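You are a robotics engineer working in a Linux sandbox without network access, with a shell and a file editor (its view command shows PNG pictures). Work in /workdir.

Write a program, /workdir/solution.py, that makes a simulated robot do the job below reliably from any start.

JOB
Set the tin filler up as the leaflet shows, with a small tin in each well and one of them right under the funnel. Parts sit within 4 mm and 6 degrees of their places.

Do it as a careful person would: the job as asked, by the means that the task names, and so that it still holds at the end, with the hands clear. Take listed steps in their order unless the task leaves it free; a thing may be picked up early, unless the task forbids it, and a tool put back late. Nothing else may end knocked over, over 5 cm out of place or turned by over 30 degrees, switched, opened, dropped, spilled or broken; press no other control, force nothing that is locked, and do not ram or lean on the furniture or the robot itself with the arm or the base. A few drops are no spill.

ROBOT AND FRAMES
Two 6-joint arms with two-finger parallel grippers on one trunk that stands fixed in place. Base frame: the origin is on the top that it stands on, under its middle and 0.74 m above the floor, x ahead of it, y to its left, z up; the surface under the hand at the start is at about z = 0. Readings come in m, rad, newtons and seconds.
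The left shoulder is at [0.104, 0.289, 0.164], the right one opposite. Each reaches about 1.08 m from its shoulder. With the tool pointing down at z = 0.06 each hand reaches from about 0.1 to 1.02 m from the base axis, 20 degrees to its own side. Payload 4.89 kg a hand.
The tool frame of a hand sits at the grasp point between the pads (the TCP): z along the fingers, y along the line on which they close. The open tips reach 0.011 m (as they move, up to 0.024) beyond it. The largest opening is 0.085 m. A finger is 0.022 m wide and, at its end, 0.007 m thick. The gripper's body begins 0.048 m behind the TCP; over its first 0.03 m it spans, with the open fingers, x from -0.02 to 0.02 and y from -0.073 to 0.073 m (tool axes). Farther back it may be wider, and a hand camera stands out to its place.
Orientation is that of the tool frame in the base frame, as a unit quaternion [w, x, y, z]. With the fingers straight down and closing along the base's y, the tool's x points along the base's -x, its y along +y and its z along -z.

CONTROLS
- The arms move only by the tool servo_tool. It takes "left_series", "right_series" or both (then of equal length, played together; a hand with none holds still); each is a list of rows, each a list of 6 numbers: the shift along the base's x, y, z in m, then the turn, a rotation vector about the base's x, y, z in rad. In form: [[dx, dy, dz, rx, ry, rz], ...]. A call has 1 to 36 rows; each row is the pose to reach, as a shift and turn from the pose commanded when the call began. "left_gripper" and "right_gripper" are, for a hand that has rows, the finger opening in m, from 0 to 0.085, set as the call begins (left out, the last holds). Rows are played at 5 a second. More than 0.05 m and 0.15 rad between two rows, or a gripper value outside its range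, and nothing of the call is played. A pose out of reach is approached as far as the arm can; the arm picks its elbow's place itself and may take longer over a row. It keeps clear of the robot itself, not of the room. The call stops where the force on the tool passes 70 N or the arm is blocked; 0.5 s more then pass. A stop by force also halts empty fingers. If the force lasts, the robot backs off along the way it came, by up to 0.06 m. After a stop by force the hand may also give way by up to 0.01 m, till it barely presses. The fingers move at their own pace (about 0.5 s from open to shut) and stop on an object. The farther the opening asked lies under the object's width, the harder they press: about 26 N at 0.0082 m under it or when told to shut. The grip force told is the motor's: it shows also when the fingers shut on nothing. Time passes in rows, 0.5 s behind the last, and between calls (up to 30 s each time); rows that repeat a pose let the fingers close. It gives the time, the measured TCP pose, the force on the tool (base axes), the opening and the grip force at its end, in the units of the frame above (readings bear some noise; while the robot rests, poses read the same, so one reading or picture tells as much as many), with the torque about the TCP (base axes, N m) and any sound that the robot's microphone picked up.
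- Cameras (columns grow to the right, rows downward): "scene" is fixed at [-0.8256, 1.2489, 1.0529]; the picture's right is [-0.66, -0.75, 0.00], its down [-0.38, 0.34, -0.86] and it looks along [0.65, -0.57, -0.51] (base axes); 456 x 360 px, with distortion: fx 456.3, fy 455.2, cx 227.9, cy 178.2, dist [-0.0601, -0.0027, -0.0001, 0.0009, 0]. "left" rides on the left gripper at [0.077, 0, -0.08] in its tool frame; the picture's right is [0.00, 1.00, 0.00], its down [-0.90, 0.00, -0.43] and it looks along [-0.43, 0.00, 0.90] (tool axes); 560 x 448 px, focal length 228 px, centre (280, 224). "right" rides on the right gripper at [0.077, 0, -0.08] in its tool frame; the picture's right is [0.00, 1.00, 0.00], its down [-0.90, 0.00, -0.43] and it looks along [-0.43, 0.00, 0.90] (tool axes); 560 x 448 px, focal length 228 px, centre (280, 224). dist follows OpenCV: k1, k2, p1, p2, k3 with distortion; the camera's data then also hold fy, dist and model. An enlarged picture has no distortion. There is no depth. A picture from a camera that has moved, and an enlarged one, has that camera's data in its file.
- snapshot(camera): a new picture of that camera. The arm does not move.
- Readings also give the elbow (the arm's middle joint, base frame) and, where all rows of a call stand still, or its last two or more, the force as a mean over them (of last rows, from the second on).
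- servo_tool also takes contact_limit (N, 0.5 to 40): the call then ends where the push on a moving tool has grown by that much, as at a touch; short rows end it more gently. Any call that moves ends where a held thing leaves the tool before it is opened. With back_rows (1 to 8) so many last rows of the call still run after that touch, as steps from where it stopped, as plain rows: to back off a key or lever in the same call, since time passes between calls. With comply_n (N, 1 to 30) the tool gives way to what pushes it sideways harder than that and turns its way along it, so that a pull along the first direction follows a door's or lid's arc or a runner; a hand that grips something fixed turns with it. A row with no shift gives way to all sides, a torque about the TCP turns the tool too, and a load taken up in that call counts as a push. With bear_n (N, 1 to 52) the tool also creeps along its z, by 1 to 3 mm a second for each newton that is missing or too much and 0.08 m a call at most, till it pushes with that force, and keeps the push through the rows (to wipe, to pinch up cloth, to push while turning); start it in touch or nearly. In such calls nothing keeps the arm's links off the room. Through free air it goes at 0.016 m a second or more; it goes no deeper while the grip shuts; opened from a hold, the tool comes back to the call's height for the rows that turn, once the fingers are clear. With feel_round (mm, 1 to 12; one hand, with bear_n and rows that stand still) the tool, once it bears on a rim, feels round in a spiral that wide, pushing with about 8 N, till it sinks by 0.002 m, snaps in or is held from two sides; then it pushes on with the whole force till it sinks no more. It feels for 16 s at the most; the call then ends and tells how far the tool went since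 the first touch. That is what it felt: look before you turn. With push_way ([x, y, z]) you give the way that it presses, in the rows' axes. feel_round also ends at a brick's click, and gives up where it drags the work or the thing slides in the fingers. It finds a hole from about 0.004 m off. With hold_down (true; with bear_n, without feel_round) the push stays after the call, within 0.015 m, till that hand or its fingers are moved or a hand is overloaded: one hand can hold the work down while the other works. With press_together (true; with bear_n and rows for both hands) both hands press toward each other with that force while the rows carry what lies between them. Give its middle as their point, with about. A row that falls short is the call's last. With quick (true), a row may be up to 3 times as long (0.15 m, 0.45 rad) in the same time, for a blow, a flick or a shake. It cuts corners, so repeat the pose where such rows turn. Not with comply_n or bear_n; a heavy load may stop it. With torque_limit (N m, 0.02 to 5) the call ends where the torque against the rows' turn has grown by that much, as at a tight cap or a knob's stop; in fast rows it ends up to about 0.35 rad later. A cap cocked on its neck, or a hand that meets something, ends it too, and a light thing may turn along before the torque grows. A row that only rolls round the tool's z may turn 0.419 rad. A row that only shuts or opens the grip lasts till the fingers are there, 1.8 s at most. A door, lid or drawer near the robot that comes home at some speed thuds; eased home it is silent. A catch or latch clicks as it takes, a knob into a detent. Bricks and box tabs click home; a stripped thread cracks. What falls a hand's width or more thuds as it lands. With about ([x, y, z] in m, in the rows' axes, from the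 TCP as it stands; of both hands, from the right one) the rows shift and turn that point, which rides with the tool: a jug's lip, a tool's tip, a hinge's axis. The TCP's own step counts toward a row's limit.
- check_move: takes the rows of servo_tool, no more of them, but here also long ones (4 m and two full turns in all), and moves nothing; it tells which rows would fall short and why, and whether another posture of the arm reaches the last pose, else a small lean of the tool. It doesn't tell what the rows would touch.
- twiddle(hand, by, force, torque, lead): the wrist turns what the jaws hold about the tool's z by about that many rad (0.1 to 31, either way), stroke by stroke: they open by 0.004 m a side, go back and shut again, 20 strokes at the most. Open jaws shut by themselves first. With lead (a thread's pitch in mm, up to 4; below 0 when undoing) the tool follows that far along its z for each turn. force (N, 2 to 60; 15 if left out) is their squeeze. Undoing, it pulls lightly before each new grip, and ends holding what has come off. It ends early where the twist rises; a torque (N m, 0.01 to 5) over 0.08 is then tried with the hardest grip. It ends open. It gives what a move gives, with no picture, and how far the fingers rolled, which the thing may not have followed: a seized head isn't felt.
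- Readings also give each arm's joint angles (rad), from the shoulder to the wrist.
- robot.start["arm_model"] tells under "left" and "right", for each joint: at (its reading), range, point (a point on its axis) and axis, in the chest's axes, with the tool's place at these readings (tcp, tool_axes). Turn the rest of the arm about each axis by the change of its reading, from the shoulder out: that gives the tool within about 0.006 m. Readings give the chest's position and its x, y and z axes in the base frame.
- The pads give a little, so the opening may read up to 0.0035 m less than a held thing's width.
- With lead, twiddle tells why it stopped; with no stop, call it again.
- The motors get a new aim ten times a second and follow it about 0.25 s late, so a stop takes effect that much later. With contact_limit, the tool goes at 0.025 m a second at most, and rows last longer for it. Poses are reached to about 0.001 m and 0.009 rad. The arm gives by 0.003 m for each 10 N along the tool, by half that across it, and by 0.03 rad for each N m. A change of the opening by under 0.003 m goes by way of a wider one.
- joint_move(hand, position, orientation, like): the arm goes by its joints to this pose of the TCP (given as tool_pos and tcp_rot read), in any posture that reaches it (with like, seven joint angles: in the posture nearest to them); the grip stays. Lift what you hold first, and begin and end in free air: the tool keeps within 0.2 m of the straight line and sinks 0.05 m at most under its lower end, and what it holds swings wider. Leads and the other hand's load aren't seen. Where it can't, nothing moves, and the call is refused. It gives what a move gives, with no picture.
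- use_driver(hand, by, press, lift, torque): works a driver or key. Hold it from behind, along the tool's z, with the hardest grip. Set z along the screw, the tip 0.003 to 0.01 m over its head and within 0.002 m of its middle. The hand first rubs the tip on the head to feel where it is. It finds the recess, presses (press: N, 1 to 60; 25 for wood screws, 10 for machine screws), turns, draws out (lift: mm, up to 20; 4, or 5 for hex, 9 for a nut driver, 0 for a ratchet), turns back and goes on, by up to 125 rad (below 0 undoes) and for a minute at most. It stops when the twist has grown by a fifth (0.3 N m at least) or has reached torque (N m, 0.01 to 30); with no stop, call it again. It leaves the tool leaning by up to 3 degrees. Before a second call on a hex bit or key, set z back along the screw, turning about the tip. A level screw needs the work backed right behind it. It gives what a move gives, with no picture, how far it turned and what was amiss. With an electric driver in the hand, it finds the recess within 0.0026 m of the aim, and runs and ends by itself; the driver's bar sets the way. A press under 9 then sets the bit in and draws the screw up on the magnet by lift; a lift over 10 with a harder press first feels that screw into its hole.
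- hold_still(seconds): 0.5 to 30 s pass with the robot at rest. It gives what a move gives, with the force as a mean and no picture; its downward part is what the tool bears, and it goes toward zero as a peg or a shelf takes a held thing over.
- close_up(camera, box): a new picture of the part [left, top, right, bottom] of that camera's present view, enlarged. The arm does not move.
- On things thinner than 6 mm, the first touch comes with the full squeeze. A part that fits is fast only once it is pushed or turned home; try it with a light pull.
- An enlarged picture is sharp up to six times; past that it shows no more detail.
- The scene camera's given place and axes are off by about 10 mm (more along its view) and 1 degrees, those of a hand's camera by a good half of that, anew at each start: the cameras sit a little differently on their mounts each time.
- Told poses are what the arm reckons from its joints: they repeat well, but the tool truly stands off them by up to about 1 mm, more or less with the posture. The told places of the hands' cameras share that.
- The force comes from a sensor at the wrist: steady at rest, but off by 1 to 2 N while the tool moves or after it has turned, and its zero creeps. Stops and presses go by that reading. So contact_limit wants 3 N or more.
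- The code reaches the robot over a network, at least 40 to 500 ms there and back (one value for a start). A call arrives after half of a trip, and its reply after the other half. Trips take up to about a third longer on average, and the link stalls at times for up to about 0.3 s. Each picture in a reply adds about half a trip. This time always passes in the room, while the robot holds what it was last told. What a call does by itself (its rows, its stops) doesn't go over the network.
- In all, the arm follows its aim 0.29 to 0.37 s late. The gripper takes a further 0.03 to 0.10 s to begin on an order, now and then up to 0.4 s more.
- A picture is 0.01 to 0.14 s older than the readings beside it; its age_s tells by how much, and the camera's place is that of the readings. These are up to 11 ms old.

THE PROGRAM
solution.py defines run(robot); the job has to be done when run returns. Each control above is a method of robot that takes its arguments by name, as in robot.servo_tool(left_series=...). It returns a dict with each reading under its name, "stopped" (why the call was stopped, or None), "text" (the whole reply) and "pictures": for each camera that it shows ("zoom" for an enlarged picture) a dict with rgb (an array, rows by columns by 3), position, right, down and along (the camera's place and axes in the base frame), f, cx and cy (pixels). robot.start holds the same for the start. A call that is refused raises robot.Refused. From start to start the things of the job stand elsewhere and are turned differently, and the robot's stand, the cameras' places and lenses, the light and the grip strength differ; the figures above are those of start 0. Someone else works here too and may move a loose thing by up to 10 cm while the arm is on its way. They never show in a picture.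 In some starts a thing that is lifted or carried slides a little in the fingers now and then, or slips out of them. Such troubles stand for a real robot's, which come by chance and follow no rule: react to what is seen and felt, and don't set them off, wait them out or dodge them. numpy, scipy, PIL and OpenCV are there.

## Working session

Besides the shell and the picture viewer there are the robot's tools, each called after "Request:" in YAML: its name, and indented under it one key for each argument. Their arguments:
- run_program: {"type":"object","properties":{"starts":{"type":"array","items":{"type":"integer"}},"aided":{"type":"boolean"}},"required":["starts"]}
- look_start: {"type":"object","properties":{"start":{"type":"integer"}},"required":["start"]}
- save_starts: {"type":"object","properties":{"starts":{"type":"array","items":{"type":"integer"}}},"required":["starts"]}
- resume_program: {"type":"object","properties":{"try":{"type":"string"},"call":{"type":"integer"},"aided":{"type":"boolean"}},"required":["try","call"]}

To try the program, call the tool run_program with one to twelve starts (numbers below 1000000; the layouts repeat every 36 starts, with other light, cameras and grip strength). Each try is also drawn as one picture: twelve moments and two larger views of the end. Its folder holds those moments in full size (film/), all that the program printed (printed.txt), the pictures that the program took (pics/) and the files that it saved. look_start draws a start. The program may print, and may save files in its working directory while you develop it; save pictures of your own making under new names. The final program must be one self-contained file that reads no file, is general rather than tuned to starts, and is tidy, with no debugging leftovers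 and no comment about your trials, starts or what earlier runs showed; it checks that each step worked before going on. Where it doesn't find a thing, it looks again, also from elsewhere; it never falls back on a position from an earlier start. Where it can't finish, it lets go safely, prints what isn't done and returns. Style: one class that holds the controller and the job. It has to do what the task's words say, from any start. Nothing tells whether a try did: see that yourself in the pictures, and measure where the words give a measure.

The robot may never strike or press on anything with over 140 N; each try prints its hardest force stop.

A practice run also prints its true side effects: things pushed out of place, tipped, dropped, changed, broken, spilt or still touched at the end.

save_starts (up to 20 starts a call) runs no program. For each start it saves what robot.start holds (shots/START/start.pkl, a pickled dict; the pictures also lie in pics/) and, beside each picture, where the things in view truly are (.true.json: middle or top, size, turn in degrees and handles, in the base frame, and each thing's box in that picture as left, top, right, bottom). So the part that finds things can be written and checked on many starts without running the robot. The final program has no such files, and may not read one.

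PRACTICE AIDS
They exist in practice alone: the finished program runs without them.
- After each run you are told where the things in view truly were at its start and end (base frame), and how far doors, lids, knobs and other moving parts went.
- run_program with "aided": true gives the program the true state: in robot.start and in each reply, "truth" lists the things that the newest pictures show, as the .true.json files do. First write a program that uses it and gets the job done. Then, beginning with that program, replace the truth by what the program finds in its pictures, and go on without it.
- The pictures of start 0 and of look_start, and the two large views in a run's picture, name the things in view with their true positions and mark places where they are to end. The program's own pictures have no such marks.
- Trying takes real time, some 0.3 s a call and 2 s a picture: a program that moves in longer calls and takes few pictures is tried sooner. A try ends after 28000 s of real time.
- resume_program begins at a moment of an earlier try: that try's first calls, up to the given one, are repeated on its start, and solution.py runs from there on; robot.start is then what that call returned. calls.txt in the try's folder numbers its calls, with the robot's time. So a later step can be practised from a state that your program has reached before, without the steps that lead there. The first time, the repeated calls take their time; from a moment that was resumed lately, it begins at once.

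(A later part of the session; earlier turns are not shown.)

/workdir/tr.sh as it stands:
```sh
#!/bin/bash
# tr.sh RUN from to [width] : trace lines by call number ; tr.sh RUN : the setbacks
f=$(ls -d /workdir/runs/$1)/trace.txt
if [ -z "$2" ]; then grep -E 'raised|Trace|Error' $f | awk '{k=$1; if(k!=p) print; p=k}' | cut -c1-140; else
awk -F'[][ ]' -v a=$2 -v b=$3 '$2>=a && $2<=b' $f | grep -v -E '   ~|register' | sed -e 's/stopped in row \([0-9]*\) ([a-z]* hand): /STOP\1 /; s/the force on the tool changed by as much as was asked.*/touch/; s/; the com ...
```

```bash
cd /workdir && cat src/g_look.py; cat dev_tail.py
```

```text
    # ------------------------------------------------------------ looking

    def look(self, hand, point=None, radius=None):
        """A view from a hand's camera: the whole picture, or one enlarged around a point."""
        if point is None:
            picture = self.robot.snapshot(camera=hand)["pictures"][hand]
        else:
            local = apply(inverse(corrected(self.tool(hand) @ CAMERA_MOUNT, self.fixes[hand])), point)
            half = PICTURE / 2 * np.clip(radius / max(local[2], 0.01) * FOCAL / 224, 1 / 6, 1)
            middle = np.clip(local[:2] / max(local[2], 0.01) * FOCAL + PICTURE / 2, half, PICTURE - half)
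            box = np.r_[middle - half, middle + half].round().astype(int).tolist()
            picture = self.robot.close_up(camera=hand, box=box)["pictures"]["zoom"]
        return make_view(hand, picture, self.fixes[hand], np.concatenate([*map(self.robot_balls, HANDS), MAST_BALLS]))

    def viewpoints(self, hand, thing, eyes, busy):
        """Rated tool poses from which a hand sees a thing, best from another side than the given eyes."""
        other, middle = OTHER[hand], middle_of(thing)
        points = skin_of(thing)[::len(thing.form.skin) // 40]
        tools = []
        for yaw, (slope, away) in itertools.product(np.radians(np.arange(0, 360, 30)), VIEW_RANGES):
            axes = tool_down(yaw, np.radians(65 - slope))
            tools.append(pose(middle - axes @ (CAMERA_MOUNT[:3, 3] + away * CAMERA_MOUNT[:3, 2]), axes))
        bare = hand_balls(OPEN)
        tools = np.array(tools)[self.slack_at(hand, tools, bare, self.surroundings(hand, other_arm=False)) > 0.002]
        if unit(apply(inverse(self.tool(hand) @ CAMERA_MOUNT), middle))[2] > 0.96 and self.width(hand) > 0.08:
            tools = np.r_[tools, [self.tool(hand)]]
        if not len(tools):
            return
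        joints = arm_joints(hand, tools)
        gaps = self.arm_gaps(other, [self.joints(other), *busy], self.carried(other), joints)
        centres, radii, _ = arm_balls(hand, joints, bare[::3])
        fixed_balls = np.r_[self.robot_balls(other), MAST_BALLS]
        others = [each for each in self.standing() if np.linalg.norm(middle_of(each) - middle) > 0.002]
        for tool, posture, gap, own in zip(tools, joints, gaps, centres):
            eye, balls = apply(tool, CAMERA_MOUNT[:3, 3]), np.r_[fixed_balls, np.c_[own, radii]]
            if (gap > 0.05 or not len(busy)) and all(unit(eye - middle) @ unit(earlier - middle) < 0.95 for earlier in eyes):
                seen = (link_gap(balls[None, :, :3], balls[:, 3], (eye, points, 0)) > 0) & ~hidden(others, points, eye)
                alike = sum((unit((eye - middle)[:2]) @ unit((earlier - middle)[:2]) + 0.2) ** 2 for earlier in eyes)
                effort = np.abs((posture - self.joints(hand)) * [1, 1, 1, 0.5, 0.5, 0.3]).sum() + 4 * (gap < 0.05)
                yield (seen.mean() - np.linalg.norm(eye - middle) - 0.3 * alike - 0.025 * effort
                       - 0.5 * abs(unit(eye - middle)[2] - 0.6)), hand, tool

    def go_and_see(self, hands, thing, eyes=(), busy=()):
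        """Takes one of the hands to where it sees a thing well. Tells which, or None."""
        rated = [entry for hand in hands for entry in self.viewpoints(hand, thing, eyes, busy)]
        for _, hand, tool in sorted(rated, key=lambda entry: -entry[0])[:6]:
            if apart(self.tool(hand), tool, 0.002, 0.02) < 1 or self.try_travel(hand, tool):
                return hand
        return None

    def try_travel(self, hand, tool):
        """Travels if there is a way; only the loss of a held thing counts as a setback."""
        count = len(self.things)
        try:
            self.travel(hand, tool)
        except Setback:
            if len(self.things) < count:
                raise
            return False
        return True

    def look_around(self, thing, radius, count):
        """Yields a growing list of views of a thing, each from a new side."""
        views = []
        for _ in range(count):
            hand = self.go_and_see(HANDS, thing, [view.camera[:3, 3] for view in views])
            if hand:
                views.append(self.look(hand, middle_of(thing), radius))
                yield views

    def survey(self):
        """Wide and enlarged views of the whole table from several places, with both hands."""
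        wide, close = [], []
        scatter, self.surveyed = self.surveyed, True
        for hand, side in zip(HANDS, (1, -1)):
            other = OTHER[hand]
            self.try_travel(other, arm_chain(other, PARKED[4 if other == "right" else 5])[0][0])
            for x, y, yaw in STATIONS + scatter * self.random.uniform(-1, 1, (len(STATIONS), 3)) * [0.06, 0.1, 0.6]:
                axes = tool_down(-side * yaw)
                eye = np.array([x, side * y, 0.41])
                if self.try_travel(hand, pose(eye - axes @ CAMERA_MOUNT[:3, 3], axes)):
                    wide.append(self.look(hand))
                    close += [self.look(hand, patch, 0.19) for patch in PATCHES
                              if unit(eye - patch)[2] > 0.72 and 50 < project(wide[-1], patch)[0][1] < 300]
        return wide, close

    # ------------------------------------------------------------ finding things

    def set_fix(self, hand, fix):
        self.aims[hand] = shifted(self.aims[hand], (fix - self.fixes[hand])[6:])
        self.fixes[hand] = fix

    def calibrate(self, views, things, reaches):
        """Finds how the cameras sit on the hands and how the arms are off, from views of things that lie flat."""
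        fit_cameras(views, things, MOUNT_SPREAD, FLAT, reaches)
        for view in views:
            mask_robot(view)
            self.set_fix(view.hand, view.fix)

    def table(self):
        """The corners of the area where parts may lie: the table reaches a little beyond both trays."""
        sides = [tray.pose[1, 3] for tray in self.kit("grey tray") + self.kit("black tray")]
        if len(sides) < 2 or np.ptp(sides) < 0.4:
            return TABLE
        return np.array([[TABLE[0, 0], min(sides) - 0.27], [TABLE[1, 0], max(sides) + 0.27]])

    def candidates(self, kind, views, region, thorough=False):
        """Yields the things of a kind that the views seem to show and that are not known yet, the best first."""
        last = [thing.pose for thing in self.lost if thing.kind == kind][-1:]
        found = search(views, kind, self.things, region, self.holders(kind) + self.seats(kind) * bool(self.lost) + last, thorough)
        met = self.kit(kind)
        for thing in sorted(found, key=lambda thing: -thing.support):
            if thing.support > LIKELY and all(
                    np.median(cKDTree(skin_of(other)).query(skin_of(thing)[::5])[0]) > 0.008 for other in met):
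                met.append(thing)
                yield thing

    def identify(self, kind, views):
        self.things += list(self.candidates(kind, views, self.table()))[:self.missing(kind)]

    def take_stock(self):
        """Surveys the table, calibrates the cameras on the base and finds the whole kit anew."""
        for hand in HANDS:
            self.set_fix(hand, np.zeros(9))
        wide, close = self.survey()
        masks = [explained(view, []) for view in wide]
        plate = make_thing("plate", rough_search(wide, masks, "plate", resting_poses("plate", [0], 0.002), TABLE, 1)[0])
        self.calibrate(wide + close, [plate], (0.02, 0.012, 0.006, 0.003, 0.0015))
        ways = [plate.pose @ pose(axes=turn(UP * yaw)) @ pose(-FORMS["base"].middle * EY) for yaw in (0, np.pi)]
        base = max((refit(close, "base", frame, [], 0.002) for frame in ways), key=lambda thing: thing.support)
        if base.support < SURE:
            raise Setback("the base was not found")
        self.things = [base]
        self.identify("leaflet", wide)
        self.identify("grey tray", wide)
        self.calibrate(wide + close, [base, *self.kit("grey tray")], (0.006, 0.004, 0.003, 0.002, 0.002, 0.0015))
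        for kind in ("black tray", "turntable", "bridge", "tin", "funnel", "plunger", "post"):
            self.identify(kind, wide + close)

    def searches(self, kind):
        """Yields views and a region to search: round where such a part was last, then the whole table."""
        for last in [thing for thing in self.lost if thing.kind == kind][-1:]:
            place = np.clip(middle_of(last)[:2], *self.table())
            for views in [*self.look_around(make_thing("turntable", pose([*place, 0.015])), 0.17, 4)][-1:]:
                yield views, np.clip([place - 0.19, place + 0.19], *self.table())
        wide, close = self.survey()
        yield close + wide, self.table()

    def find(self, kind):
        """Looks for a missing part until a close look confirms it."""
        for views, region in self.searches(kind):
            for thing in list(self.candidates(kind, views, region, True))[:3]:
                if self.confirm(thing):
                    return self.things.append(thing)
        raise Setback(f"a {kind} was not found")

    def confirm(self, thing):
        """Measures a thing's pose from nearby, from two or three sides. Tells whether it is there."""
        for views in self.look_around(thing, thing.form.radius + 0.02, 3):
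            if len(views) > 1 and self.remeasure(thing, views):
                return True
        return False

    def inspect(self, thing):
        if not self.confirm(thing):
            self.lose(thing, "is not where it was")

    def remeasure(self, thing, views):
        """Updates a thing's pose if the views show it clearly; level in its seat, if that fits about as well."""
        others = without(self.things, thing)
        masks = [explained(view, others) for view in views]
        found = refit(views, thing.kind, thing.pose, others, masks=masks)
        if found.support < SURE:
            return False
        for seat in self.seats(thing.kind) + self.holders(thing.kind):
            if sits_in(found, seat, 2.5):
                home = fit(views, thing.form, seated_pose(found, seat), SNUG, (0.002, 0.0012), others)
                if sits_in(found, seat) or support(views, masks, thing.kind, home) > 0.8 * found.support:
                    found.pose = shifted(home.pose, UP * (seat - home.pose)[2, 3])
        self.relocate(thing, found.pose)
        return True

    def register(self, views, leave_out=()):
        """Takes the arms' small pose errors out of the views, going by things whose poses are known."""
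        anchors = [thing for thing in without(self.standing(), *leave_out)
                   if thing.kind in ("base", "grey tray") or self.seated(thing)]
        fit_cameras(views, anchors, POSTURE_SPREAD, FIXED, (0.004, 0.002, 0.0012), without(self.things, *anchors))
        for thing in anchors:
            if thing.kind in ("base", "turntable"):
                self.expect(thing, views, FIXED)

    def expect(self, thing, views, free):
        """Fits a thing within the given freedom; it counts as lost if its place is in sight and it is not there."""
        others = without(self.things, thing)
        result = fit(views, thing.form, thing.pose, free, (0.005, 0.002, 0.0012) if free.size else (), others)
        backing = support(views, [explained(view, others) for view in views], thing.kind, result)
        if result.share > 0.3 and backing < 0.14 * result.share / (result.share + 0.4):
            self.lose(thing, "has been moved")
        return result.pose if backing > 0.15 else thing.pose

    def review(self):
        """Measures the base and all that is built on it anew."""
        base = self.kit("base")[0]
        built = [thing for kind in SEATS for thing in self.kit(kind) if self.seated(thing)]
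        for views in [*self.look_around(make_thing("turntable", base.pose @ pose([0, 0.025, 0.05])), 0.14, 3)][-1:]:
            if not self.remeasure(base, views):
                self.inspect(base)
            self.register(views, built)
            for thing in sorted(built, key=lambda thing: thing.kind == "post"):
                bears_bridge = thing.kind == "post" and any(map(self.seated, self.kit("bridge")))
                if not bears_bridge and not (self.remeasure(thing, views) and self.seated(thing)):
                    self.inspect(thing)


# ======== development harness (not part of the final program)
import pickle, sys, time, traceback
np.set_printoptions(precision=1, suppress=True, linewidth=200)
KN={'filler base':'base','turntable':'turntable','small tin':'tin','filler post':'post','funnel bridge':'bridge','dropping funnel':'funnel','plunger':'plunger','grey parts tray':'grey tray','black parts tray':'black tray','filler leaflet':'leaflet'}
def run(robot):
    G=globals(); LOG=open('trace.txt','w'); S=Record(n=0,t=0,truth=[],all=[],views={},events=[],depth=0)
    def log(*a): print(f'[{S.n} {S.t:.0f}s c{time.process_time():.0f}]',*a,file=LOG,flush=True)
    G['log']=log
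    def terr(kind,frame,truth=None):
        c=apply(frame,FORMS[kind].middle); cs=[x for x in (truth or S.truth) if KN.get(x['name'])==kind]
        if not cs: return f'@{c*1000} T{np.degrees(tilt_of(frame)):.1f}'
        x=min(cs,key=lambda x:np.linalg.norm(c-x['centre']))
        return f"err{(c-x['centre'])*1000} T{np.degrees(tilt_of(frame)):.1f}/{x['tilt']}"+('' if FORMS[kind].round else f" Y{np.degrees(yaw_of(frame)):.1f}/{x['yaw']}")
    class R:
        Refused=robot.Refused; start=robot.start
        def __getattr__(s,k):
            def f(**kw):
                S.n+=1
                o=getattr(robot,k)(**kw); S.t=o.get('t',S.t)
                if o.get('pictures'): S.truth=o.get('truth') or []; S.all+=S.truth
                if k=='servo_tool':
                    h='left' if 'left_series' in kw else 'right'; last=np.array(kw[h+'_series'][-1])
                    T=pose(o[h+'_tool_pos']+x.fixes[h][6:],Rotation.from_quat(np.roll(o[h+'_tcp_rot'],-1)).as_matrix())
                    log('   .',h[0],len(kw[h+'_series']),last[:3]*1000,{a[-7:]:np.round(b,4).tolist() for a,b in kw.items() if 'series' not in a},'lag',difference(T,stepped(x.tool(h),last))*1000,'F',np.array(o[h+'_wrist_force']),f"w{o[h+'_width']*1000:.1f} g{o[h+'_grasp_force']}",o['stopped'] or '',o.get('sound') or '')
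                    if o['stopped']: S.events.append(o['text'])
                    if not o['stopped'] and apart(T,stepped(x.tool(h),last),0.008,0.05)>1: log('   ! SHORT',[np.round(o[g+'_joint angles'],2).tolist() for g in (h,OTHER[h])],[l for l in o['text'].split('\n') if 'row' in l])
                return o
            return f
    x=TinFiller(R())
    mv=make_view
    def mk(hand,picture,fix,balls):
        v=mv(hand,picture,fix,balls); v.rgb=np.asarray(picture['rgb']); v.n=S.n
        S.views[S.n]=dict(hand=hand,pic={k:b for k,b in picture.items() if k!='rgb'},fix=fix.copy(),balls=balls.astype(np.float32),truth=S.truth,things=[(t.kind,t.pose.copy()) for t in x.things],now={k:b for k,b in x.now.items() if k not in('pictures','truth','text')},held={h:o and (o.thing.kind,o.grip.copy(),o.width) for h,o in x.held.items()},fixes=dict(x.fixes))
        return v
    G['make_view']=mk
    def overlay(name,views,form,frame,others):
        ims=[]
        for v in views[:4]:
            im=v.rgb.copy()
            for fm,T,oth,cols in [(o.form,o.pose,without(others,o)+[Record(form=form,pose=frame)],((255,255,0),(255,120,0))) for o in others]+[(form,frame,others,((0,255,255),(255,0,255)))]:
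                m=edge_matches(v,fm,T,0.001,oth,600)
                if m:
                    for p,a in zip(m.pixels,agreement(m)): cv2.circle(im,tuple((p*16).round().astype(int)),8,cols[int(a<0.4)],-1,cv2.LINE_AA,4)
            ims.append(cv2.resize(im[::-1,::-1,::-1],(560,448)))
        cv2.imwrite(f'o{S.n:03d}_{name}.jpg',np.hstack(ims))
    def wrap(name,after=None,cls=TinFiller):
        old=getattr(cls,name)
        def f(s,*a,**k):
            if not after: log(name,*[getattr(b,'kind',b) for b in a if isinstance(b,str) or hasattr(b,'kind')])
            pre=[v.camera.copy() for v in a[0]] if name=='register' else None
            try: r=old(s,*a,**k)
            except Exception as e: log(name,'raised',repr(e)); raise
            if after: after(r,*a,**({'pre':pre} if pre else {}))
            return r
        setattr(cls,name,f)
    for n in ('do_step','grasp','carry','confirm','find','survey','review','put_back','unwind','finish','let_go','replan'):
        if hasattr(TinFiller,n): wrap(n)
    wrap('travel',lambda *a:None); wrap('lose',lambda *a:None); wrap('rise',lambda *a:None)
    wrap('identify',lambda r,kind,*a:log('identify',kind,[f'{t.support:.2f} '+terr(kind,t.pose,S.all[-600:]) for t in x.kit(kind)]))
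    wrap('calibrate',lambda r,*a:log('mounts',*[x.fixes[h]*1000 for h in HANDS]))
    wrap('plan',lambda r,t,goals,lee=0,out=():log('plan',t.kind,len(goals),lee,[o.kind for o in out],*((r.hand,round(float(r.cost),2),round(r.width,3),'take',r.take[:3,3]*1000,r.take[:3,2]*10,'put',r.put[:3,3]*1000,r.put[:3,2]*10) if r else ['none'])))
    wrap('register',lambda r,views,*a,pre=None:log('register',*[(v.camera-p)[:3,3]*1000 for v,p in zip(views,pre)]))
    def quiet(name):
        old=G[name]
        def f(*a,**k):
            S.depth+=1
            try: r=old(*a,**k)
            finally: S.depth-=1
            if name=='search': log('search',a[1],[f'{t.support:.2f}@{middle_of(t)*1000}T{np.degrees(tilt_of(t.pose)):.0f}' for t in sorted(r,key=lambda t:-t.support)[:5]])
            elif not S.depth and sys._getframe(1).f_code.co_name+name!='remeasurefit':
                if name=='refit': kind,known,sup=a[1],a[3],r.support
                else:
                    kind=[k for k in FORMS if FORMS[k] is a[1]][0]; known=list(a[5]) if len(a)>5 else []; sup=support(a[0],[explained(v,known) for v in a[0]],kind,r)
                log(name if name=='refit' or a[3].size else '   ~',kind,[v.n for v in a[0]][:4],f'sup {sup:.2f} share {r.share:.2f}','moved',(apply(r.pose,FORMS[kind].middle)-apply(a[2],FORMS[kind].middle))*1000,terr(kind,r.pose))
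                if name=='refit' or a[3].size: overlay(name+'_'+kind,a[0],FORMS[kind],r.pose,known)
            return r
        G[name]=f
    for n in ('search','refit','fit'): quiet(n)
    try: x.work()
    except Exception: log(traceback.format_exc()); print(traceback.format_exc()[-600:])
    finally: pickle.dump(dict(views=S.views,events=S.events),open('log.pkl','wb'))
    print('calls',S.n,'pics',len(S.views),'t',round(S.t),'cpu',round(time.process_time()))
```

```bash
cd /workdir && grep -E '^\[(4[5-9]|5[0-3]) ' runs/015_start21/trace.txt | cut -c1-200; echo; grep -E '^\[(27[5-9]|28[0-5]) ' runs/015_start11/trace.txt | cut -c1-200; echo; ./tr.sh 015_start18 85 118; echo; ./tr.sh 015_start19 205 214 330
```

```text
[45 94s c90]    . r 11 [ 172.8 -293.2 -186.1] {'gripper': 0.085} lag [ 0.1 -0.3 -0.4 -2.1  2.   0.1] F [-3.8 -1.8  2.9] w85.2 g0.0  
[47 98s c91]    . r 14 [-105.6  -28.3   -0.1] {'gripper': 0.085} lag [-0.2  0.3 -0.  -1.6  5.1 -2. ] F [-0.6 -1.8  0.2] w85.2 g0.0  
[48 98s c91] refit turntable [46, 48] sup 0.50 share 2.00 moved [ 0.7 -0.3 -0. ] err[ 0.1 -0.2 -0. ] T0.0/0 Y-65.0/-65.0
[48 98s c96] plan turntable 1 0.0 [] right 0.63 0.024 take [ 415.1 -195.2   48.2] [  0.   0. -10.] put [340.7  91.4  57.2] [  0.   0. -10.]
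[48 98s c96] grasp
[49 106s c96]    . r 8 [ 67.7 -38.9   4.3] {'gripper': 0.085} lag [-0.  -0.5  0.8  4.8 -2.   0.4] F [-0.5  0.1  0. ] w85.2 g0.0  
[50 106s c96] fit turntable [50] sup 0.44 share 0.99 moved [-0.   0.2  0. ] err[ 0. -0. -0.] T0.0/0 Y-65.0/-65.0
[51 110s c96]    . r 12 [ -0.1   0.1 -59.9] {'t_limit': 7, 'gripper': 0.036} lag [-0.3  0.2 -0.5  0.5 -0.   0.1] F [ 0.1  0.1 -0.1] w36.4 g0.0  
[52 110s c97] fit turntable [52] sup 0.02 share 0.91 moved [0.3 4.7 0. ] err[29.3  4.7 -0. ] T0.0/0 Y-65.0/-65.0
[52 110s c97] lose raised Setback('a turntable has been moved')
[52 110s c97] grasp raised Setback('a turntable has been moved')
[52 110s c97] do_step raised Setback('a turntable has been moved')
[53 113s c97]    . r 9 [ 0.3  0.  40.1] {'t_limit': 10} lag [ 0.7  0.2  0.4 -1.4  2.1 -0.2] F [-0.2  0.  -0.7] w36.4 g0.1  

[275 677s c225]    . l 1 [-0.2 -0.2 -0.1] {'t_limit': 7, 'gripper': 0.068} lag [-0.1 -0.2 -0.1  0.7  1.  -1.4] F [-0.2  0.   0. ] w68.1 g0.1  
[276 679s c225]    . l 3 [0. 0. 0.] {'gripper': 0.047} lag [ 0.  -0.1 -0.1 -1.7 -1.8 10.4] F [-0.4  0.   0.1] w54.8 g38.9  
[276 679s c225] carry
[277 684s c225]    . l 17 [ 0.1  0.3 80.2] {'t_limit': 18} lag [ 0.6  0.7 -0.1  1.4 -0.  -4.3] F [-0.4  0.8 -1.1] w54.8 g38.8  
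[278 690s c226]    . l 23 [ 67.7 127.8  48.3] {} lag [-0.5  0.3  0.  -0.6 -2.2  3. ] F [ 4.2 -1.  -1.5] w54.8 g38.7  
[279 693s c227]    . r 9 [ 94.6 266.5 -53.7] {'gripper': 0.085} lag [ 0.2  0.2  0.3  4.7 -1.3  2.7] F [-0.7  2.9  0.9] w85.1 g0.0  
[281 693s c227]    ~ base [280, 281] sup 0.16 share 0.39 moved [0. 0. 0.] err[ 0.6 -0.2  1.1] T0.0/0 Y-85.2/-85.0
[281 693s c227]    ~ turntable [280, 281] sup 0.09 share 0.52 moved [0. 0. 0.] err[-0.2 -0.3 -0. ] T0.0/0 Y34.6/-85.0
[281 693s c227] register [-0.1 -0.9 -0.2] [-0.1  0.3  0.3]
[281 693s c227] fit funnel [280, 281] sup 0.34 share 1.68 moved [ 0.7 -0.4 -2.2] err[ 0.5  0.1 -0.5] T0.7/0
[282 698s c227]    . l 11 [ -0.9   0.7 -50.2] {'t_limit': 10} lag [-0.  -0.3  0.1  3.1  2.  -2. ] F [-0.1  0.  -0.1] w54.8 g39.8  
[284 698s c228]    ~ base [283, 284] sup 0.11 share 0.21 moved [0. 0. 0.] err[ 0.6 -0.2  1.1] T0.0/0 Y-85.2/-85.0
[284 698s c228]    ~ turntable [283, 284] sup 0.06 share 0.32 moved [0. 0. 0.] err[-0.2 -0.3 -0. ] T0.0/0 Y34.6/-85.0
[284 698s c228] lose raised Setback('a turntable has been moved')
[284 698s c228] register raised Setback('a turntable has been moved')
[284 698s c228] carry raised Setback('a turntable has been moved')
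[284 698s c228] do_step raised Setback('a turntable has been moved')
[284 698s c228] put_back left
[285 704s c228]    . l 23 [  0.    0.  110.1] {'t_limit': 18} lag [ 0.2  0.6  0.7 -3.3  0.4  0.1] F [ 0.4  0.  -2.7] w54.8 g39.7  

[85 178s] fit tin [85] sup 0.45 share 1.00 moved [-0.1 0.2 0. ] err[-0.3 -0.4 0. ] T0.0/0
[86 179s] . l 1 [-0.2 0.1 0.1] {L7, G0.064} lag [-0.2 0.1 0.1 -0. -0.7 -0.7] F [0. 0.1 0. ] w64.5 g0.0 
[87 181s] . l 3 [0. 0. 0.] {G0.043} lag [0. 0. 0. 0. 0. 0.] F [-0.3 0.2 -0.2] w50.7 g20.4 
[87 181s] carry
[88 185s] . l 16 [0.2 -0. 79.8] {L18} lag [0.5 -0.3 -0.4 0. 1.6 1.6] F [0. 0.7 -0.5] w50.7 g20.1 
[89 188s] . l 9 [-35.4 187.6 21.2] {} lag [-0.1 0.8 0.2 -5.6 -0.3 7.8] F [0.6 0.3 0.4] w50.7 g20.5 
[90 194s] . r 22 [356.4 277.9 -322.2] {G0.085} lag [-0. -0.5 -0.5 -0.9 -0.6 -7.1] F [5.7 6.5 1. ] w85.2 g0.0 
[92 194s] fit tin [91, 92] sup 0.41 share 1.25 moved [-0.4 -0.1 6.7] err[-0.4 -1.4 0.8] T1.3/0
[93 199s] . l 17 [0.6 0.5 -80.9] {L10} lag [-0.2 -0. -0.3 0.8 4.6 -7.4] F [-0.7 -0.6 1.2] w50.7 g20.5 
[95 199s] fit tin [94, 95] sup 0.44 share 1.14 moved [-0. -0.3 -0.5] err[-0.5 -1.5 0.6] T0.4/1
[96 201s] . l 1 [0. 0.3 -2.5] {L10} lag [0.1 0.2 -0.2 2.1 1.5 1.1] F [-0.4 0.1 -0.7] w50.7 g20.2 
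[97 202s] . l 3 [0. 0.1 -13.1] {L5} lag [0.2 -0.8 -7.4 3.3 -1.4 -1.3] F [0.5 -1. 0.9] w50.7 g20.9 STOP3 touch
[98 204s] . l 2 [0.4 -0.5 -7.6] {L14} lag [0.3 -0.1 -7.5 -3.9 1.9 -1.3] F [0.7 0. 1.3] w50.7 g20.8 STOP2 touch
[99 205s] . l 2 [0. 0. 8.5] {L25} lag [0. -0.1 0.4 -1.3 -1.5 0. ] F [-0.7 -0.8 -0.4] w50.7 g20.3 
[101 205s] fit tin [100, 101] sup 0.46 share 1.13 moved [0.1 0.2 0.3] err[-0.7 -1.5 -0.1] T0.2/0
[102 207s] . l 1 [0.2 -0.4 -3.2] {L10} lag [-0.1 0.1 -0.1 5.7 -3.6 0. ] F [0.2 0.4 -0.2] w50.7 g20.9 
[103 208s] . l 3 [-0. 0. -13.] {L5} lag [0.3 -0.1 -8. 1. 1.7 -0. ] F [0.2 -0.2 1.8] w50.7 g20.5 STOP3 touch
[104 210s] . l 2 [0.2 -0. -7.8] {L14} lag [0.2 0.1 -7.7 0.1 2.1 -1.5] F [-0.6 0.4 0.7] w50.7 g20.0 STOP2 touch
[105 211s] . l 2 [0. 0. 8.3] {L25} lag [0.1 -0.1 0.5 0.1 -2.8 0. ] F [0.4 -0.7 -1.3] w50.7 g20.6 
[107 211s] fit tin [106, 107] sup 0.47 share 1.13 moved [-0.1 -0.1 -0. ] err[0.1 -1. 0.5] T0.1/1
[108 213s] . l 1 [0.9 1.6 -2.9] {L10} lag [-0.6 0.1 -0.4 -1.4 1.3 -0. ] F [0.1 -0.8 0.4] w50.7 g20.8 
[109 214s] . l 3 [-0.1 0. -13. ] {L5} lag [0.3 0. -7.7 -0.5 2.6 -0. ] F [-0.2 0.2 1.5] w50.7 g20.8 STOP3 touch
[110 216s] . l 2 [-0.2 0. -7.7] {L14} lag [-0.2 0.2 -7.7 -2.9 3.3 -0. ] F [0.3 -0.1 0.6] w50.7 g20.4 STOP2 touch
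[111 217s] . l 2 [0. 0. 8.3] {L25} lag [-0.3 -0.5 0.3 5.9 -5.3 7.2] F [-0.1 -0.5 -0.5] w50.7 g20.8 
[113 217s] fit tin [112, 113] sup 0.46 share 1.13 moved [-0. -0.1 0.1] err[-0.6 -1.3 0.8] T0.3/1
[114 219s] . l 1 [0.6 -0.6 -3. ] {L10} lag [0.4 0.3 0.1 -0. 2.1 -5.4] F [-0.3 0.1 0.1] w50.7 g20.5 
[115 220s] . l 3 [0. -0. -12.9] {L5} lag [0.1 -0.4 -8.5 1.1 -0.5 1.3] F [0.4 -0.9 0.6] w50.7 g21.3 STOP3 touch
[116 221s] . l 2 [0.2 -0.4 -8.3] {L14} lag [0.1 0.1 -8.1 -1.5 3.5 -2.9] F [0.3 0.1 1.1] w50.7 g20.8 STOP2 touch
[117 222s] . l 2 [0. 0. 7.9] {L25} lag [0.1 -0.3 0.3 0.1 -2.8 0. ] F [0.1 -0.3 -0.4] w50.7 g20.2 
[117 222s] carry raised Setback('a tin does not go into its place')
[117 222s] do_step raised Setback('a tin does not go into its place')
[117 222s] put_back left
[118 226s] . l 14 [-0.1 0.2 69.8] {L18} lag [-0.2 0.1 -0.2 -5.5 -3.8 0. ] F [0.4 0.2 0.2] w50.7 g20.4 

[205 467s] fit post [205] sup 0.27 share 0.71 moved [-0.1 0.8 0. ] err[0.2 -0.8 -0. ] T0.0/0
[206 469s] . l 1 [-0.1 0.1 0. ] {L7, G0.028} lag [0.1 0.2 0. -6. 7.5 0.1] F [0.2 0.1 0.3] w28.5 g0.1 
[207 470s] . l 3 [0. 0. 0.] {G0.007} lag [0. 0. -0.1 1.8 0.8 1.9] F [0.2 0.3 0.4] w15.9 g23.7 
[207 470s] carry
[208 475s] . l 17 [-0. -0.2 80.1] {L18} lag [0.3 -0. 0.4 2.5 -3.8 -1.2] F [0.1 -0.1 -1.4] w15.9 g23.5 
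[209 478s] . l 11 [61.9 -242.9 3. ] {} lag [-0.5 -0.4 0.4 -2.1 -0.4 4.7] F [-0.3 0.8 -1.6] w15.9 g23.9 
[210 481s] . r 16 [459.5 210.7 -285.1] {G0.085} lag [201.5 14.9 -162.2 320.1 27. 612.3] F [-1.1 0.1 0.7] w85.1 g0.1 
[210 481s] ! SHORT [[0.65, -0.04, 0.0, 1.36, 1.18, 1.38, -1.32], [0.95, 0.23, 0.0, 1.87, 1.75, 2.29, 2.08]] ['right hand out of reach, approached as far as the arm can: row 10 (row 10: the arm would meet the other arm; short by 0.041 m and 0.105 rad)']
[210 481s] travel raised Setback('the right arm fell short: None')
[211 482s] . r 10 [178.5 -97.6 -206.1] {G0.085} lag [178.7 -97.5 -206.1 574.7 80.5 62.3] F [-1.1 0.2 1. ] w85.1 g0.1 
[211 482s] ! SHORT [[0.65, -0.04, 0.0, 1.36, 1.18, 1.38, -1.32], [0.95, 0.23, 0.0, 1.87, 1.75, 2.29, 2.08]] ['right hand out of reach, approached as far as the arm can: row 1 (row 1: the arm would meet the other arm; short by 0.012 m and 0.035 rad)']
[211 482s] travel raised Setback('the right arm fell short: None')
[212 482s] fit post [212] sup 0.32 share 0.78 moved [1.9 1.3 0.3] err[1.2 0.3 0.6] T0.9/1
[213 486s] . l 9 [-2.6 -2. -44.3] {L10} lag [0.1 0.6 -0.5 1.6 0.7 -4.7] F [0.3 0.2 -0.4] w15.9 g23.6 
[214 486s] fit post [214] sup 0.35 share 0.78 moved [0.2 0.1 -0.4] err[1.1 0.1 0.7] T0.2/1
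```

```bash
cd /workdir && grep -E '^\[(6[0-9]|7[0-9]|9[0-5]|101|107|11[7-9]|1[2-6][0-9]) ' runs/015_start18/trace.txt | grep -v '   \.' | cut -c1-170 | head -70; grep -E 'mounts|identify' runs/015_start18/trace.txt | cut -c1-200
```

```text
[63 129s c100]    ~ base [62, 63] sup 0.43 share 0.79 moved [0. 0. 0.] err[-0.1 -1.   1.1] T0.0/0 Y-159.3/-159.0
[63 129s c100] register [ 0.1 -0.2  0.3] [-0.2 -0.3  0. ]
[63 129s c101] fit turntable [62, 63] sup 0.41 share 1.55 moved [-0.2 -0.7  0.3] err[ 0.1 -1.1  0.7] T0.3/0 Y80.3/-40.0
[66 132s c101]    ~ base [65, 66] sup 0.49 share 0.98 moved [0. 0. 0.] err[-0.1 -1.   1.1] T0.0/0 Y-159.3/-159.0
[66 132s c101] register [ 0.1 -0.1  0.3] [ 0.  -0.3 -0.1]
[66 132s c101] fit turntable [65, 66] sup 0.41 share 1.52 moved [-0.1 -0.   0.1] err[-0.5 -1.3  0.2] T0.3/0 Y80.8/-39.0
[68 137s c102] let_go right
[73 144s c102]    ~ base [72, 73] sup 0.55 share 1.32 moved [0. 0. 0.] err[-0.1 -1.   1.1] T0.0/0 Y-159.3/-159.0
[73 144s c102] register [-0.1 -0.1  0.2] [-0.1 -0.3 -0. ]
[73 144s c102] refit turntable [72, 73] sup 0.46 share 1.95 moved [-0.1 -0.3 -0.1] err[-0.4 -1.3 -0. ] T0.0/0 Y80.9/-39.0
[73 144s c102] do_step tin
[73 144s c102] confirm tin
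[77 152s c104] refit tin [75, 77] sup 0.52 share 2.00 moved [-0.9  0.5  0. ] err[-0.4 -0.7  0. ] T0.0/0
[77 152s c108] plan tin 3 0.0 [] left 0.38 0.052 take [ 272.6 -123.7   35. ] [  0.   0. -10.] put [237.5  64.   48. ] [  0.   0. -10.]
[77 152s c108] grasp
[92 194s c110]    ~ base [91, 92] sup 0.50 share 1.08 moved [0. 0. 0.] err[-0.1 -1.   1.1] T0.0/0 Y-159.3/-159.0
[92 194s c110]    ~ turntable [91, 92] sup 0.45 share 1.47 moved [0. 0. 0.] err[-0.3 -1.2 -0. ] T0.0/0 Y80.9/-39.0
[92 194s c110] register [-0.  -0.3  0.2] [ 0.9 -0.3  0.3]
[92 194s c110] fit tin [91, 92] sup 0.41 share 1.25 moved [-0.4 -0.1  6.7] err[-0.4 -1.4  0.8] T1.3/0
[95 199s c111]    ~ base [94, 95] sup 0.16 share 0.12 moved [0. 0. 0.] err[-0.1 -1.   1.1] T0.0/0 Y-159.3/-159.0
[95 199s c111]    ~ turntable [94, 95] sup 0.42 share 0.92 moved [0. 0. 0.] err[-0.3 -1.2 -0. ] T0.0/0 Y80.9/-39.0
[95 199s c111] register [-0.  -0.5 -0.3] [ 0.5 -0.2 -0. ]
[95 199s c111] fit tin [94, 95] sup 0.44 share 1.14 moved [-0.  -0.3 -0.5] err[-0.5 -1.5  0.6] T0.4/1
[101 205s c111]    ~ base [100, 101] sup 0.15 share 0.11 moved [0. 0. 0.] err[-0.1 -1.   1.1] T0.0/0 Y-159.3/-159.0
[101 205s c111]    ~ turntable [100, 101] sup 0.43 share 0.92 moved [0. 0. 0.] err[-0.3 -1.2 -0. ] T0.0/0 Y80.9/-39.0
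[101 205s c111] register [-0.3 -0.4 -0.2] [ 0.5 -0.1  0.1]
[101 205s c111] fit tin [100, 101] sup 0.46 share 1.13 moved [0.1 0.2 0.3] err[-0.7 -1.5 -0.1] T0.2/0
[107 211s c112]    ~ base [106, 107] sup 0.15 share 0.11 moved [0. 0. 0.] err[-0.1 -1.   1.1] T0.0/0 Y-159.3/-159.0
[107 211s c112]    ~ turntable [106, 107] sup 0.43 share 0.92 moved [0. 0. 0.] err[-0.3 -0.2 -0. ] T0.0/0 Y80.9/-39.0
[107 211s c112] register [-0.3 -0.  -0.3] [0.4 0.  0.2]
[107 211s c112] fit tin [106, 107] sup 0.47 share 1.13 moved [-0.1 -0.1 -0. ] err[ 0.1 -1.   0.5] T0.1/1
[117 222s c112] carry raised Setback('a tin does not go into its place')
[117 222s c112] do_step raised Setback('a tin does not go into its place')
[117 222s c112] put_back left
[121 239s c113] let_go left
[124 247s c113] review
[131 262s c115] refit base [126, 128, 131] sup 0.57 share 2.18 moved [-0.   0.2  0. ] err[-0.1 -0.8  1.1] T0.0/0 Y-159.3/-159.0
[131 262s c116]    ~ base [126, 128, 131] sup 0.59 share 2.18 moved [0. 0. 0.] err[-0.1 -0.8  1.1] T0.0/0 Y-159.3/-159.0
[131 262s c116] register [-0.1  0.1  0.5] [0.1 0.1 0.5] [0.1 0.2 0.6]
[131 262s c116] refit turntable [126, 128, 131] sup 0.44 share 3.00 moved [ 0.4 -0.1  0. ] err[ 0.  -0.2 -0. ] T0.0/0 Y81.0/-39.0
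[131 262s c117] do_step tin
[131 262s c117] confirm tin
[135 272s c118] refit tin [133, 135] sup 0.55 share 2.00 moved [-0.2  0.9 -0.1] err[-0.3 -0.4  0. ] T0.0/0
[135 272s c123] plan tin 3 0.0 [] left 0.38 0.052 take [ 272.7 -123.4   35. ] [  0.   0. -10.] put [237.9  64.1  48. ] [  0.   0. -10.]
[135 272s c123] grasp
[137 279s c123] fit tin [137] sup 0.45 share 1.00 moved [ 0.2 -0.4  0. ] err[-0.1 -0.8  0. ] T0.0/0
[139 283s c123] fit tin [139] sup 0.46 share 1.00 moved [-0.1  0.3  0. ] err[-0.2 -0.4  0. ] T0.0/0
[141 286s c124] fit tin [141] sup 0.45 share 1.00 moved [-0.2  0.1  0. ] err[-0.4 -0.4  0. ] T0.0/0
[143 289s c124] carry
[148 299s c125]    ~ base [147, 148] sup 0.46 share 0.96 moved [0. 0. 0.] err[-0.1 -0.8  1.1] T0.0/0 Y-159.3/-159.0
[148 299s c125]    ~ turntable [147, 148] sup 0.46 share 1.64 moved [0. 0. 0.] err[-0.  -0.2 -0. ] T0.0/0 Y81.0/-39.0
[148 299s c125] register [-0.2 -0.4  0.1] [0.9 0.  0.3]
[148 299s c125] fit tin [147, 148] sup 0.38 share 1.41 moved [-0.6 -0.4 -0.5] err[-0.3 -1.2 -0.4] T1.6/0
[151 303s c125]    ~ base [150, 151] sup 0.23 share 0.16 moved [0. 0. 0.] err[-0.1 -0.8  1.1] T0.0/0 Y-159.3/-159.0
[151 303s c125]    ~ turntable [150, 151] sup 0.41 share 0.83 moved [0. 0. 0.] err[-0.  -0.2 -0. ] T0.0/0 Y81.0/-39.0
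[151 303s c125] register [ 0.1 -0.1  0.1] [ 0.5  0.1 -0. ]
[151 303s c125] fit tin [150, 151] sup 0.43 share 1.19 moved [ 0.1 -0.2  0.1] err[ 0.  -1.2 -0. ] T0.1/1
[153 307s c125] let_go left
[158 314s c125]    ~ base [157, 158] sup 0.27 share 0.20 moved [0. 0. 0.] err[-0.1 -0.8  1.1] T0.0/0 Y-159.3/-159.0
[158 314s c125]    ~ turntable [157, 158] sup 0.47 share 1.01 moved [0. 0. 0.] err[-0.  -0.2 -0. ] T0.0/0 Y81.0/-39.0
[158 314s c125] register [0.1 0.  0.5] [0.6 0.2 0.1]
[158 314s c126] refit tin [157, 158] sup 0.43 share 1.90 moved [-0.3  0.4  0.2] err[ 0.1 -1.2 -0. ] T0.0/0
[158 314s c126] do_step tin
[158 314s c126] confirm tin
[162 322s c127] refit tin [160, 162] sup 0.53 share 2.00 moved [-0.9  0.4  0. ] err[-0.7 -0.9  0. ] T0.0/0
[162 322s c129] plan tin 2 0.0 [] left 0.89 0.052 take [ 157.3 -127.9   30. ] [  0.   0. -10.] put [251.5 149.6  48. ] [  0.   0. -10.]
[162 322s c129] grasp
[164 329s c129] fit tin [164] sup 0.44 share 1.00 moved [0.3 0.1 0. ] err[-0.5 -0.8  0. ] T0.0/0
[166 333s c129] fit tin [166] sup 0.46 share 1.00 moved [-0.3  0.   0. ] err[-0.7 -0.7  0. ] T0.0/0
[168 336s c130] fit tin [168] sup 0.46 share 1.00 moved [-0.1  0.2  0. ] err[-0.8 -0.5  0. ] T0.0/0
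[46 60s c6] mounts [  1.4  -3.2 -23.4  -5.    1.7   1.9   0.6  -0.1   0.2] [ 2.6  4.3 -0.  -8.3  7.6 -1.4 -0.5  0.   0.1]
[46 60s c8] identify leaflet ['0.56 err[-25.4  -0.5  -0.8] T62.5/0 Y0.1/-90.0']
[46 60s c13] identify grey tray ['0.31 err[-0.3 -1.1 -0.2] T0.0/0 Y-90.0/-90.0']
[46 60s c15] mounts [  1.5  -3.1 -23.1  -4.6   1.4   2.1   0.5  -0.1   0.2] [  3.3   3.5   0.  -10.1   6.2  -1.2  -0.5   0.    0. ]
[46 60s c24] identify black tray ['0.31 err[-0.  -1.3 -0. ] T0.0/0 Y90.0/-90.0']
[46 60s c33] identify turntable ['0.44 err[ 0.1 -1.1 -0. ] T0.0/0 Y55.0/-65.0']
[46 60s c50] identify bridge ['0.34 err[ 0.1 -0.7  0.1] T1.4/0 Y0.0/0.0']
[46 60s c53] identify tin ['0.39 err[ 0.2 -1.3  0. ] T0.0/0', '0.39 err[ 0. -1.  0.] T0.0/0', '0.36 err[ 0.6 -1.2  0. ] T0.0/0']
[46 60s c68] identify funnel ['0.39 err[ 0.1 -0.7 -0.3] T0.1/0']
[46 60s c90] identify plunger ['0.41 err[ 0.2 -1.9  0.6] T90.6/90']
[46 60s c93] identify post ['0.35 err[-0.8 -0.3 -1.7] T0.5/0', '0.29 err[-0.4 -0.8 -0.7] T0.7/0']
```

```bash
cd /workdir && cat src/a_arm.py
```

```text
"""Sets up the tin filler: turntable, three tins, two posts, bridge, funnel, plunger."""
import itertools
from types import SimpleNamespace as Record

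import cv2
import numpy as np
from scipy.spatial import cKDTree
from scipy.spatial.distance import cdist
from scipy.spatial.transform import Rotation

# ---------------------------------------------------------------- poses (4 x 4 matrices)

HANDS = ("left", "right")
OTHER = {"left": "right", "right": "left"}
EX, EY, UP = np.eye(3)


def unit(v):
    return v / np.maximum(np.linalg.norm(v, axis=-1, keepdims=True), 1e-12)


def turn(rotvec):
    return Rotation.from_rotvec(rotvec).as_matrix()


def pose(place=(0, 0, 0), axes=np.eye(3)):
    out = np.eye(4)
    out[:3, :3], out[:3, 3] = axes, place
    return out


def inverse(frame):
    return pose(-frame[:3, :3].T @ frame[:3, 3], frame[:3, :3].T)


def apply(frame, points):
    return np.asarray(points, float) @ frame[:3, :3].T + frame[:3, 3]


def shifted(frame, by):
    return pose(frame[:3, 3] + by, frame[:3, :3])


def difference(start, goal):
    """The shift and the rotation vector, in base axes, that take one pose to another."""
    spin = Rotation.from_matrix(goal[:3, :3] @ start[:3, :3].T).as_rotvec()
    return np.r_[goal[:3, 3] - start[:3, 3], spin]


def stepped(frame, step):
    return pose(frame[:3, 3] + step[:3], turn(step[3:]) @ frame[:3, :3])


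def swing(a, b):
    """The shortest rotation that takes direction a to direction b."""
    axis = np.cross(a, b)
    if np.linalg.norm(axis) < 1e-9:
        axis = np.cross(a, EY if abs(a[1]) < 0.9 else EX) * 1e-9
    return turn(unit(axis) * np.arctan2(np.linalg.norm(axis), np.dot(a, b)))


def heading(angle):
    return np.array([np.cos(angle), np.sin(angle), 0.0])


def tilt_of(frame):
    return np.arccos(np.clip(frame[2, 2], -1, 1))


def yaw_of(frame):
    return np.arctan2(frame[1, 0], frame[0, 0])


def tool_down(yaw=0.0, pitch=0.0):
    """Tool axes: fingers down, the camera facing along yaw, the fingers pitched towards there."""
    return turn(UP * yaw) @ turn(-EY * pitch) @ np.diag([-1.0, 1.0, -1.0])


def apart(a, b, distance, angle):
    """How far two poses differ, in units of a distance or of an angle, whichever gives more."""
    step = difference(a, b)
    return max(np.linalg.norm(step[:3]) / distance, np.linalg.norm(step[3:]) / angle)


# ---------------------------------------------------------------- the arms

ARM_FOOT = np.array([0.06, -0.42, 0.164])  # the right arm; the left one is its mirror image
UPPER_ARM, FOREARM, WRIST_SIDE, WRIST_LINK, HAND_LENGTH = 0.425, 0.392, 0.134, 0.1, 0.242
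JOINT_LOW = np.array([-1.7, -1.3, 0.3, -1.0, 0.4, -2.95])
JOINT_HIGH = np.array([1.9, 1.8, 2.78, 4.6, 2.74, 2.95])
MAST = [((0, 0, -0.01), (0, 0, 0.02), 0.055), ((0, 0, 0.07), (-0.12, 0, 0.08), 0.045),
        ((-0.02, 0, 0.09), (-0.115, 0, 1.0), 0.035), ((-0.1, 0, 0.92), (0, 0, 1.1), 0.08)]
MAST_BALLS = np.array([[*centre, radius] for a, b, radius in MAST
                       for centre in np.linspace(a, b, int(np.linalg.norm(np.subtract(a, b)) / radius) + 2)])
BERTH = np.array([0, 0, 0.008, 0.03, 0.03, 0, 0, 0, 0, 0])  # the extra room that the robot itself leaves round its links
OPEN = 0.085
CAMERA_MOUNT = pose([0.077, 0, -0.08], np.array([[0, -0.9034, -0.4288], [1, 0, 0], [0, -0.4288, 0.9034]]))


def mirrored(hand, frames):
    flip = np.array([1.0, -1.0 if hand == "left" else 1.0, 1.0, 1.0])
    return frames * flip[:, None] * flip


def arm_chain(hand, joints):
    """For rows of joint angles: the tool poses, and the links as (start, end, radius)."""
    q = np.atleast_2d(joints).T[:, :, None]
    ahead, side = np.cos(q[0]) * EX + np.sin(q[0]) * EY, np.cos(q[0]) * EY - np.sin(q[0]) * EX

    def leaning(angle):
        return np.sin(angle) * ahead + np.cos(angle) * UP

    foot = ARM_FOOT + 0 * ahead
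    elbow = foot + UPPER_ARM * leaning(q[1])
    wrist = elbow + FOREARM * leaning(q[1] + q[2])
    out, top = leaning(q[1] + q[2] - q[3] + np.pi / 2), leaning(q[1] + q[2] - q[3])
    knuckle = wrist + WRIST_SIDE * side
    centre = knuckle + WRIST_LINK * out
    z = np.cos(q[4]) * side - np.sin(q[4]) * top
    x = -np.cos(q[5]) * out - np.sin(q[5]) * np.cross(z, out)
    tools = np.tile(np.eye(4), (len(z), 1, 1))
    tools[:, :3] = np.stack([x, np.cross(z, x), z, centre + HAND_LENGTH * z], axis=2)
    links = [(foot - 0.15 * UP, foot - 0.12 * UP, 0.077), (foot - 0.08 * UP, foot + 0.025 * UP, 0.062),
             (foot + 0.04 * side, foot + 0.158 * side, 0.061),
             (foot + 0.138 * side, elbow + 0.138 * side, 0.052),
             (elbow + 0.02 * side, elbow + 0.155 * side, 0.06),
             (elbow + 0.007 * side, wrist + 0.007 * side, 0.042),
             (wrist - 0.015 * side, knuckle, 0.042), (knuckle - 0.02 * out, centre, 0.042),
             (centre - 0.02 * z, centre + 0.085 * z, 0.044)]
    flip = np.array([1.0, -1.0 if hand == "left" else 1.0, 1.0])
    return mirrored(hand, tools), [(a * flip, b * flip, radius) for a, b, radius in links]


def wide_links(hand, joints):
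    return [(a, b, radius + berth) for (a, b, radius), berth in zip(arm_chain(hand, joints)[1], BERTH)]


def arm_joints(hand, tools):
    """Elbow-up joint angles for tool poses; NaN where a pose is out of the arm's range."""
    tools = mirrored(hand, np.reshape(tools, (-1, 4, 4)))
    x, z = tools[:, :3, 0], tools[:, :3, 2]
    centre = tools[:, :3, 3] - HAND_LENGTH * z - ARM_FOOT
    with np.errstate(invalid="ignore", divide="ignore"):
        pan = np.arctan2(centre[:, 1], centre[:, 0]) - np.arcsin(WRIST_SIDE / np.hypot(*centre.T[:2]))
        ahead = np.stack([np.cos(pan), np.sin(pan), 0 * pan], 1)
        side = np.cross(UP, ahead)
        across = (z * side).sum(1)
        top = unit(across[:, None] * side - z)
        out = np.cross(side, top)
        roll = np.arctan2(-(x * np.cross(z, out)).sum(1), -(x * out).sum(1))
        wrist = centre - WRIST_LINK * out
        far, high = (wrist * ahead).sum(1), wrist[:, 2]
        bend = np.arccos((far ** 2 + high ** 2 - UPPER_ARM ** 2 - FOREARM ** 2) / (2 * UPPER_ARM * FOREARM))
        lift = np.arctan2(far, high) - np.arctan2(FOREARM * np.sin(bend), UPPER_ARM + FOREARM * np.cos(bend))
        pitch = lift + bend - np.arctan2((top * ahead).sum(1), top[:, 2])
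        joints = np.stack([pan, lift, bend, pitch, np.arccos(across), roll], 1)
        joints[~((joints >= JOINT_LOW) & (joints <= JOINT_HIGH)).all(1)] = np.nan
    return joints


def wrist_lead(joints):
    """How far the wrist stands ahead of the arm's foot; near zero the arm may tip into another posture."""
    _, lift, bend, pitch, _, _ = np.transpose(joints)
    return UPPER_ARM * np.sin(lift) + FOREARM * np.sin(lift + bend) + WRIST_LINK * np.cos(lift + bend - pitch)


def finger_tip(width):
    """How far the finger tips stand beyond the TCP at this opening."""
    return np.sqrt(0.0575 ** 2 - (width / 2 - 0.0057) ** 2) - 0.033


def hand_balls(width):
    """Balls (x, y, z, radius) in the tool frame that cover the gripper and its camera."""
    tip, half = finger_tip(width), width / 2
    crank = 0.67 - 0.8 * width / 0.085
    outer = (0.0306 + 0.0318 * np.cos(crank), 0.0318 * np.sin(crank) - 0.083)
    bars = [((half + 0.004, tip - 0.004), (half + 0.005, tip - 0.034), 6, (-0.007, 0, 0.007), 0.0045),
            ((half + 0.007, tip - 0.013), (half + 0.01, tip - 0.034), 4, (-0.005, 0.005), 0.005),
            ((half + 0.0085, tip - 0.042), (half + 0.0255, tip - 0.05), 3, (-0.007, 0.007), 0.008),
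            ((half + 0.0075, tip - 0.0445), (0.0132, -0.077), 6, (-0.013, 0, 0.013), 0.007),
            ((half + 0.0235, tip - 0.053), outer, 5, (-0.004, 0.004), 0.009),
            ((0.033, -0.083), outer, 3, (0,), 0.012)]
    balls = [(x, sign * y, z, radius) for a, b, count, xs, radius in bars
             for y, z in np.linspace(a, b, count) for x in xs for sign in (-1, 1)]
    balls += [(0, 0, -0.1, 0.039), (0, 0, -0.125, 0.041), (0.053, 0, -0.114, 0.018)]
    balls += [(-0.047, y, z, 0.017) for y in (-0.012, 0.012) for z in (-0.089, -0.108)]
    balls += [(0.081 + 0.9 * a, b, -0.096 + 0.43 * a, 0.018) for a in (-0.008, 0.008) for b in (-0.01, 0.01)]
    return np.array(balls)


def load_balls(form, grip):
    """Balls in the tool frame that cover a held shape."""
    points = form.skin[np.unique(np.round(form.skin / 0.014), axis=0, return_index=True)[1]]
    return np.c_[apply(grip, points), np.full(len(points), 0.008)]


def arm_balls(hand, joints, carried):
    """Centres (rows, balls, 3), radii and link numbers of balls that cover an arm and its hand."""
    tools, links = arm_chain(hand, joints)
    centres, radii, owners = [], [], []
    for number, (a, b, radius) in enumerate(links):
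        count = int(np.linalg.norm(b[0] - a[0]) / (0.6 * radius)) + 2
        centres.append(np.linspace(a, b, count, axis=1))
        radii += [radius] * count
        owners += [number] * count
    centres.append(np.einsum("nij,bj->nbi", tools[:, :3, :3], carried[:, :3]) + tools[:, None, :3, 3])
    return np.concatenate(centres, 1), np.r_[radii, carried[:, 3]], np.r_[owners, [len(links)] * len(carried)]


def link_gap(centres, radii, link):
    """The least distance, for each row, between balls and a link."""
    a, b = (np.reshape(end, (-1, 1, 3)) for end in link[:2])
    share = np.clip(((centres - a) * (b - a)).sum(2) / ((b - a) ** 2).sum(2), 0, 1)
    return (np.linalg.norm(centres - a - share[..., None] * (b - a), axis=2) - radii).min(1) - link[2]
```

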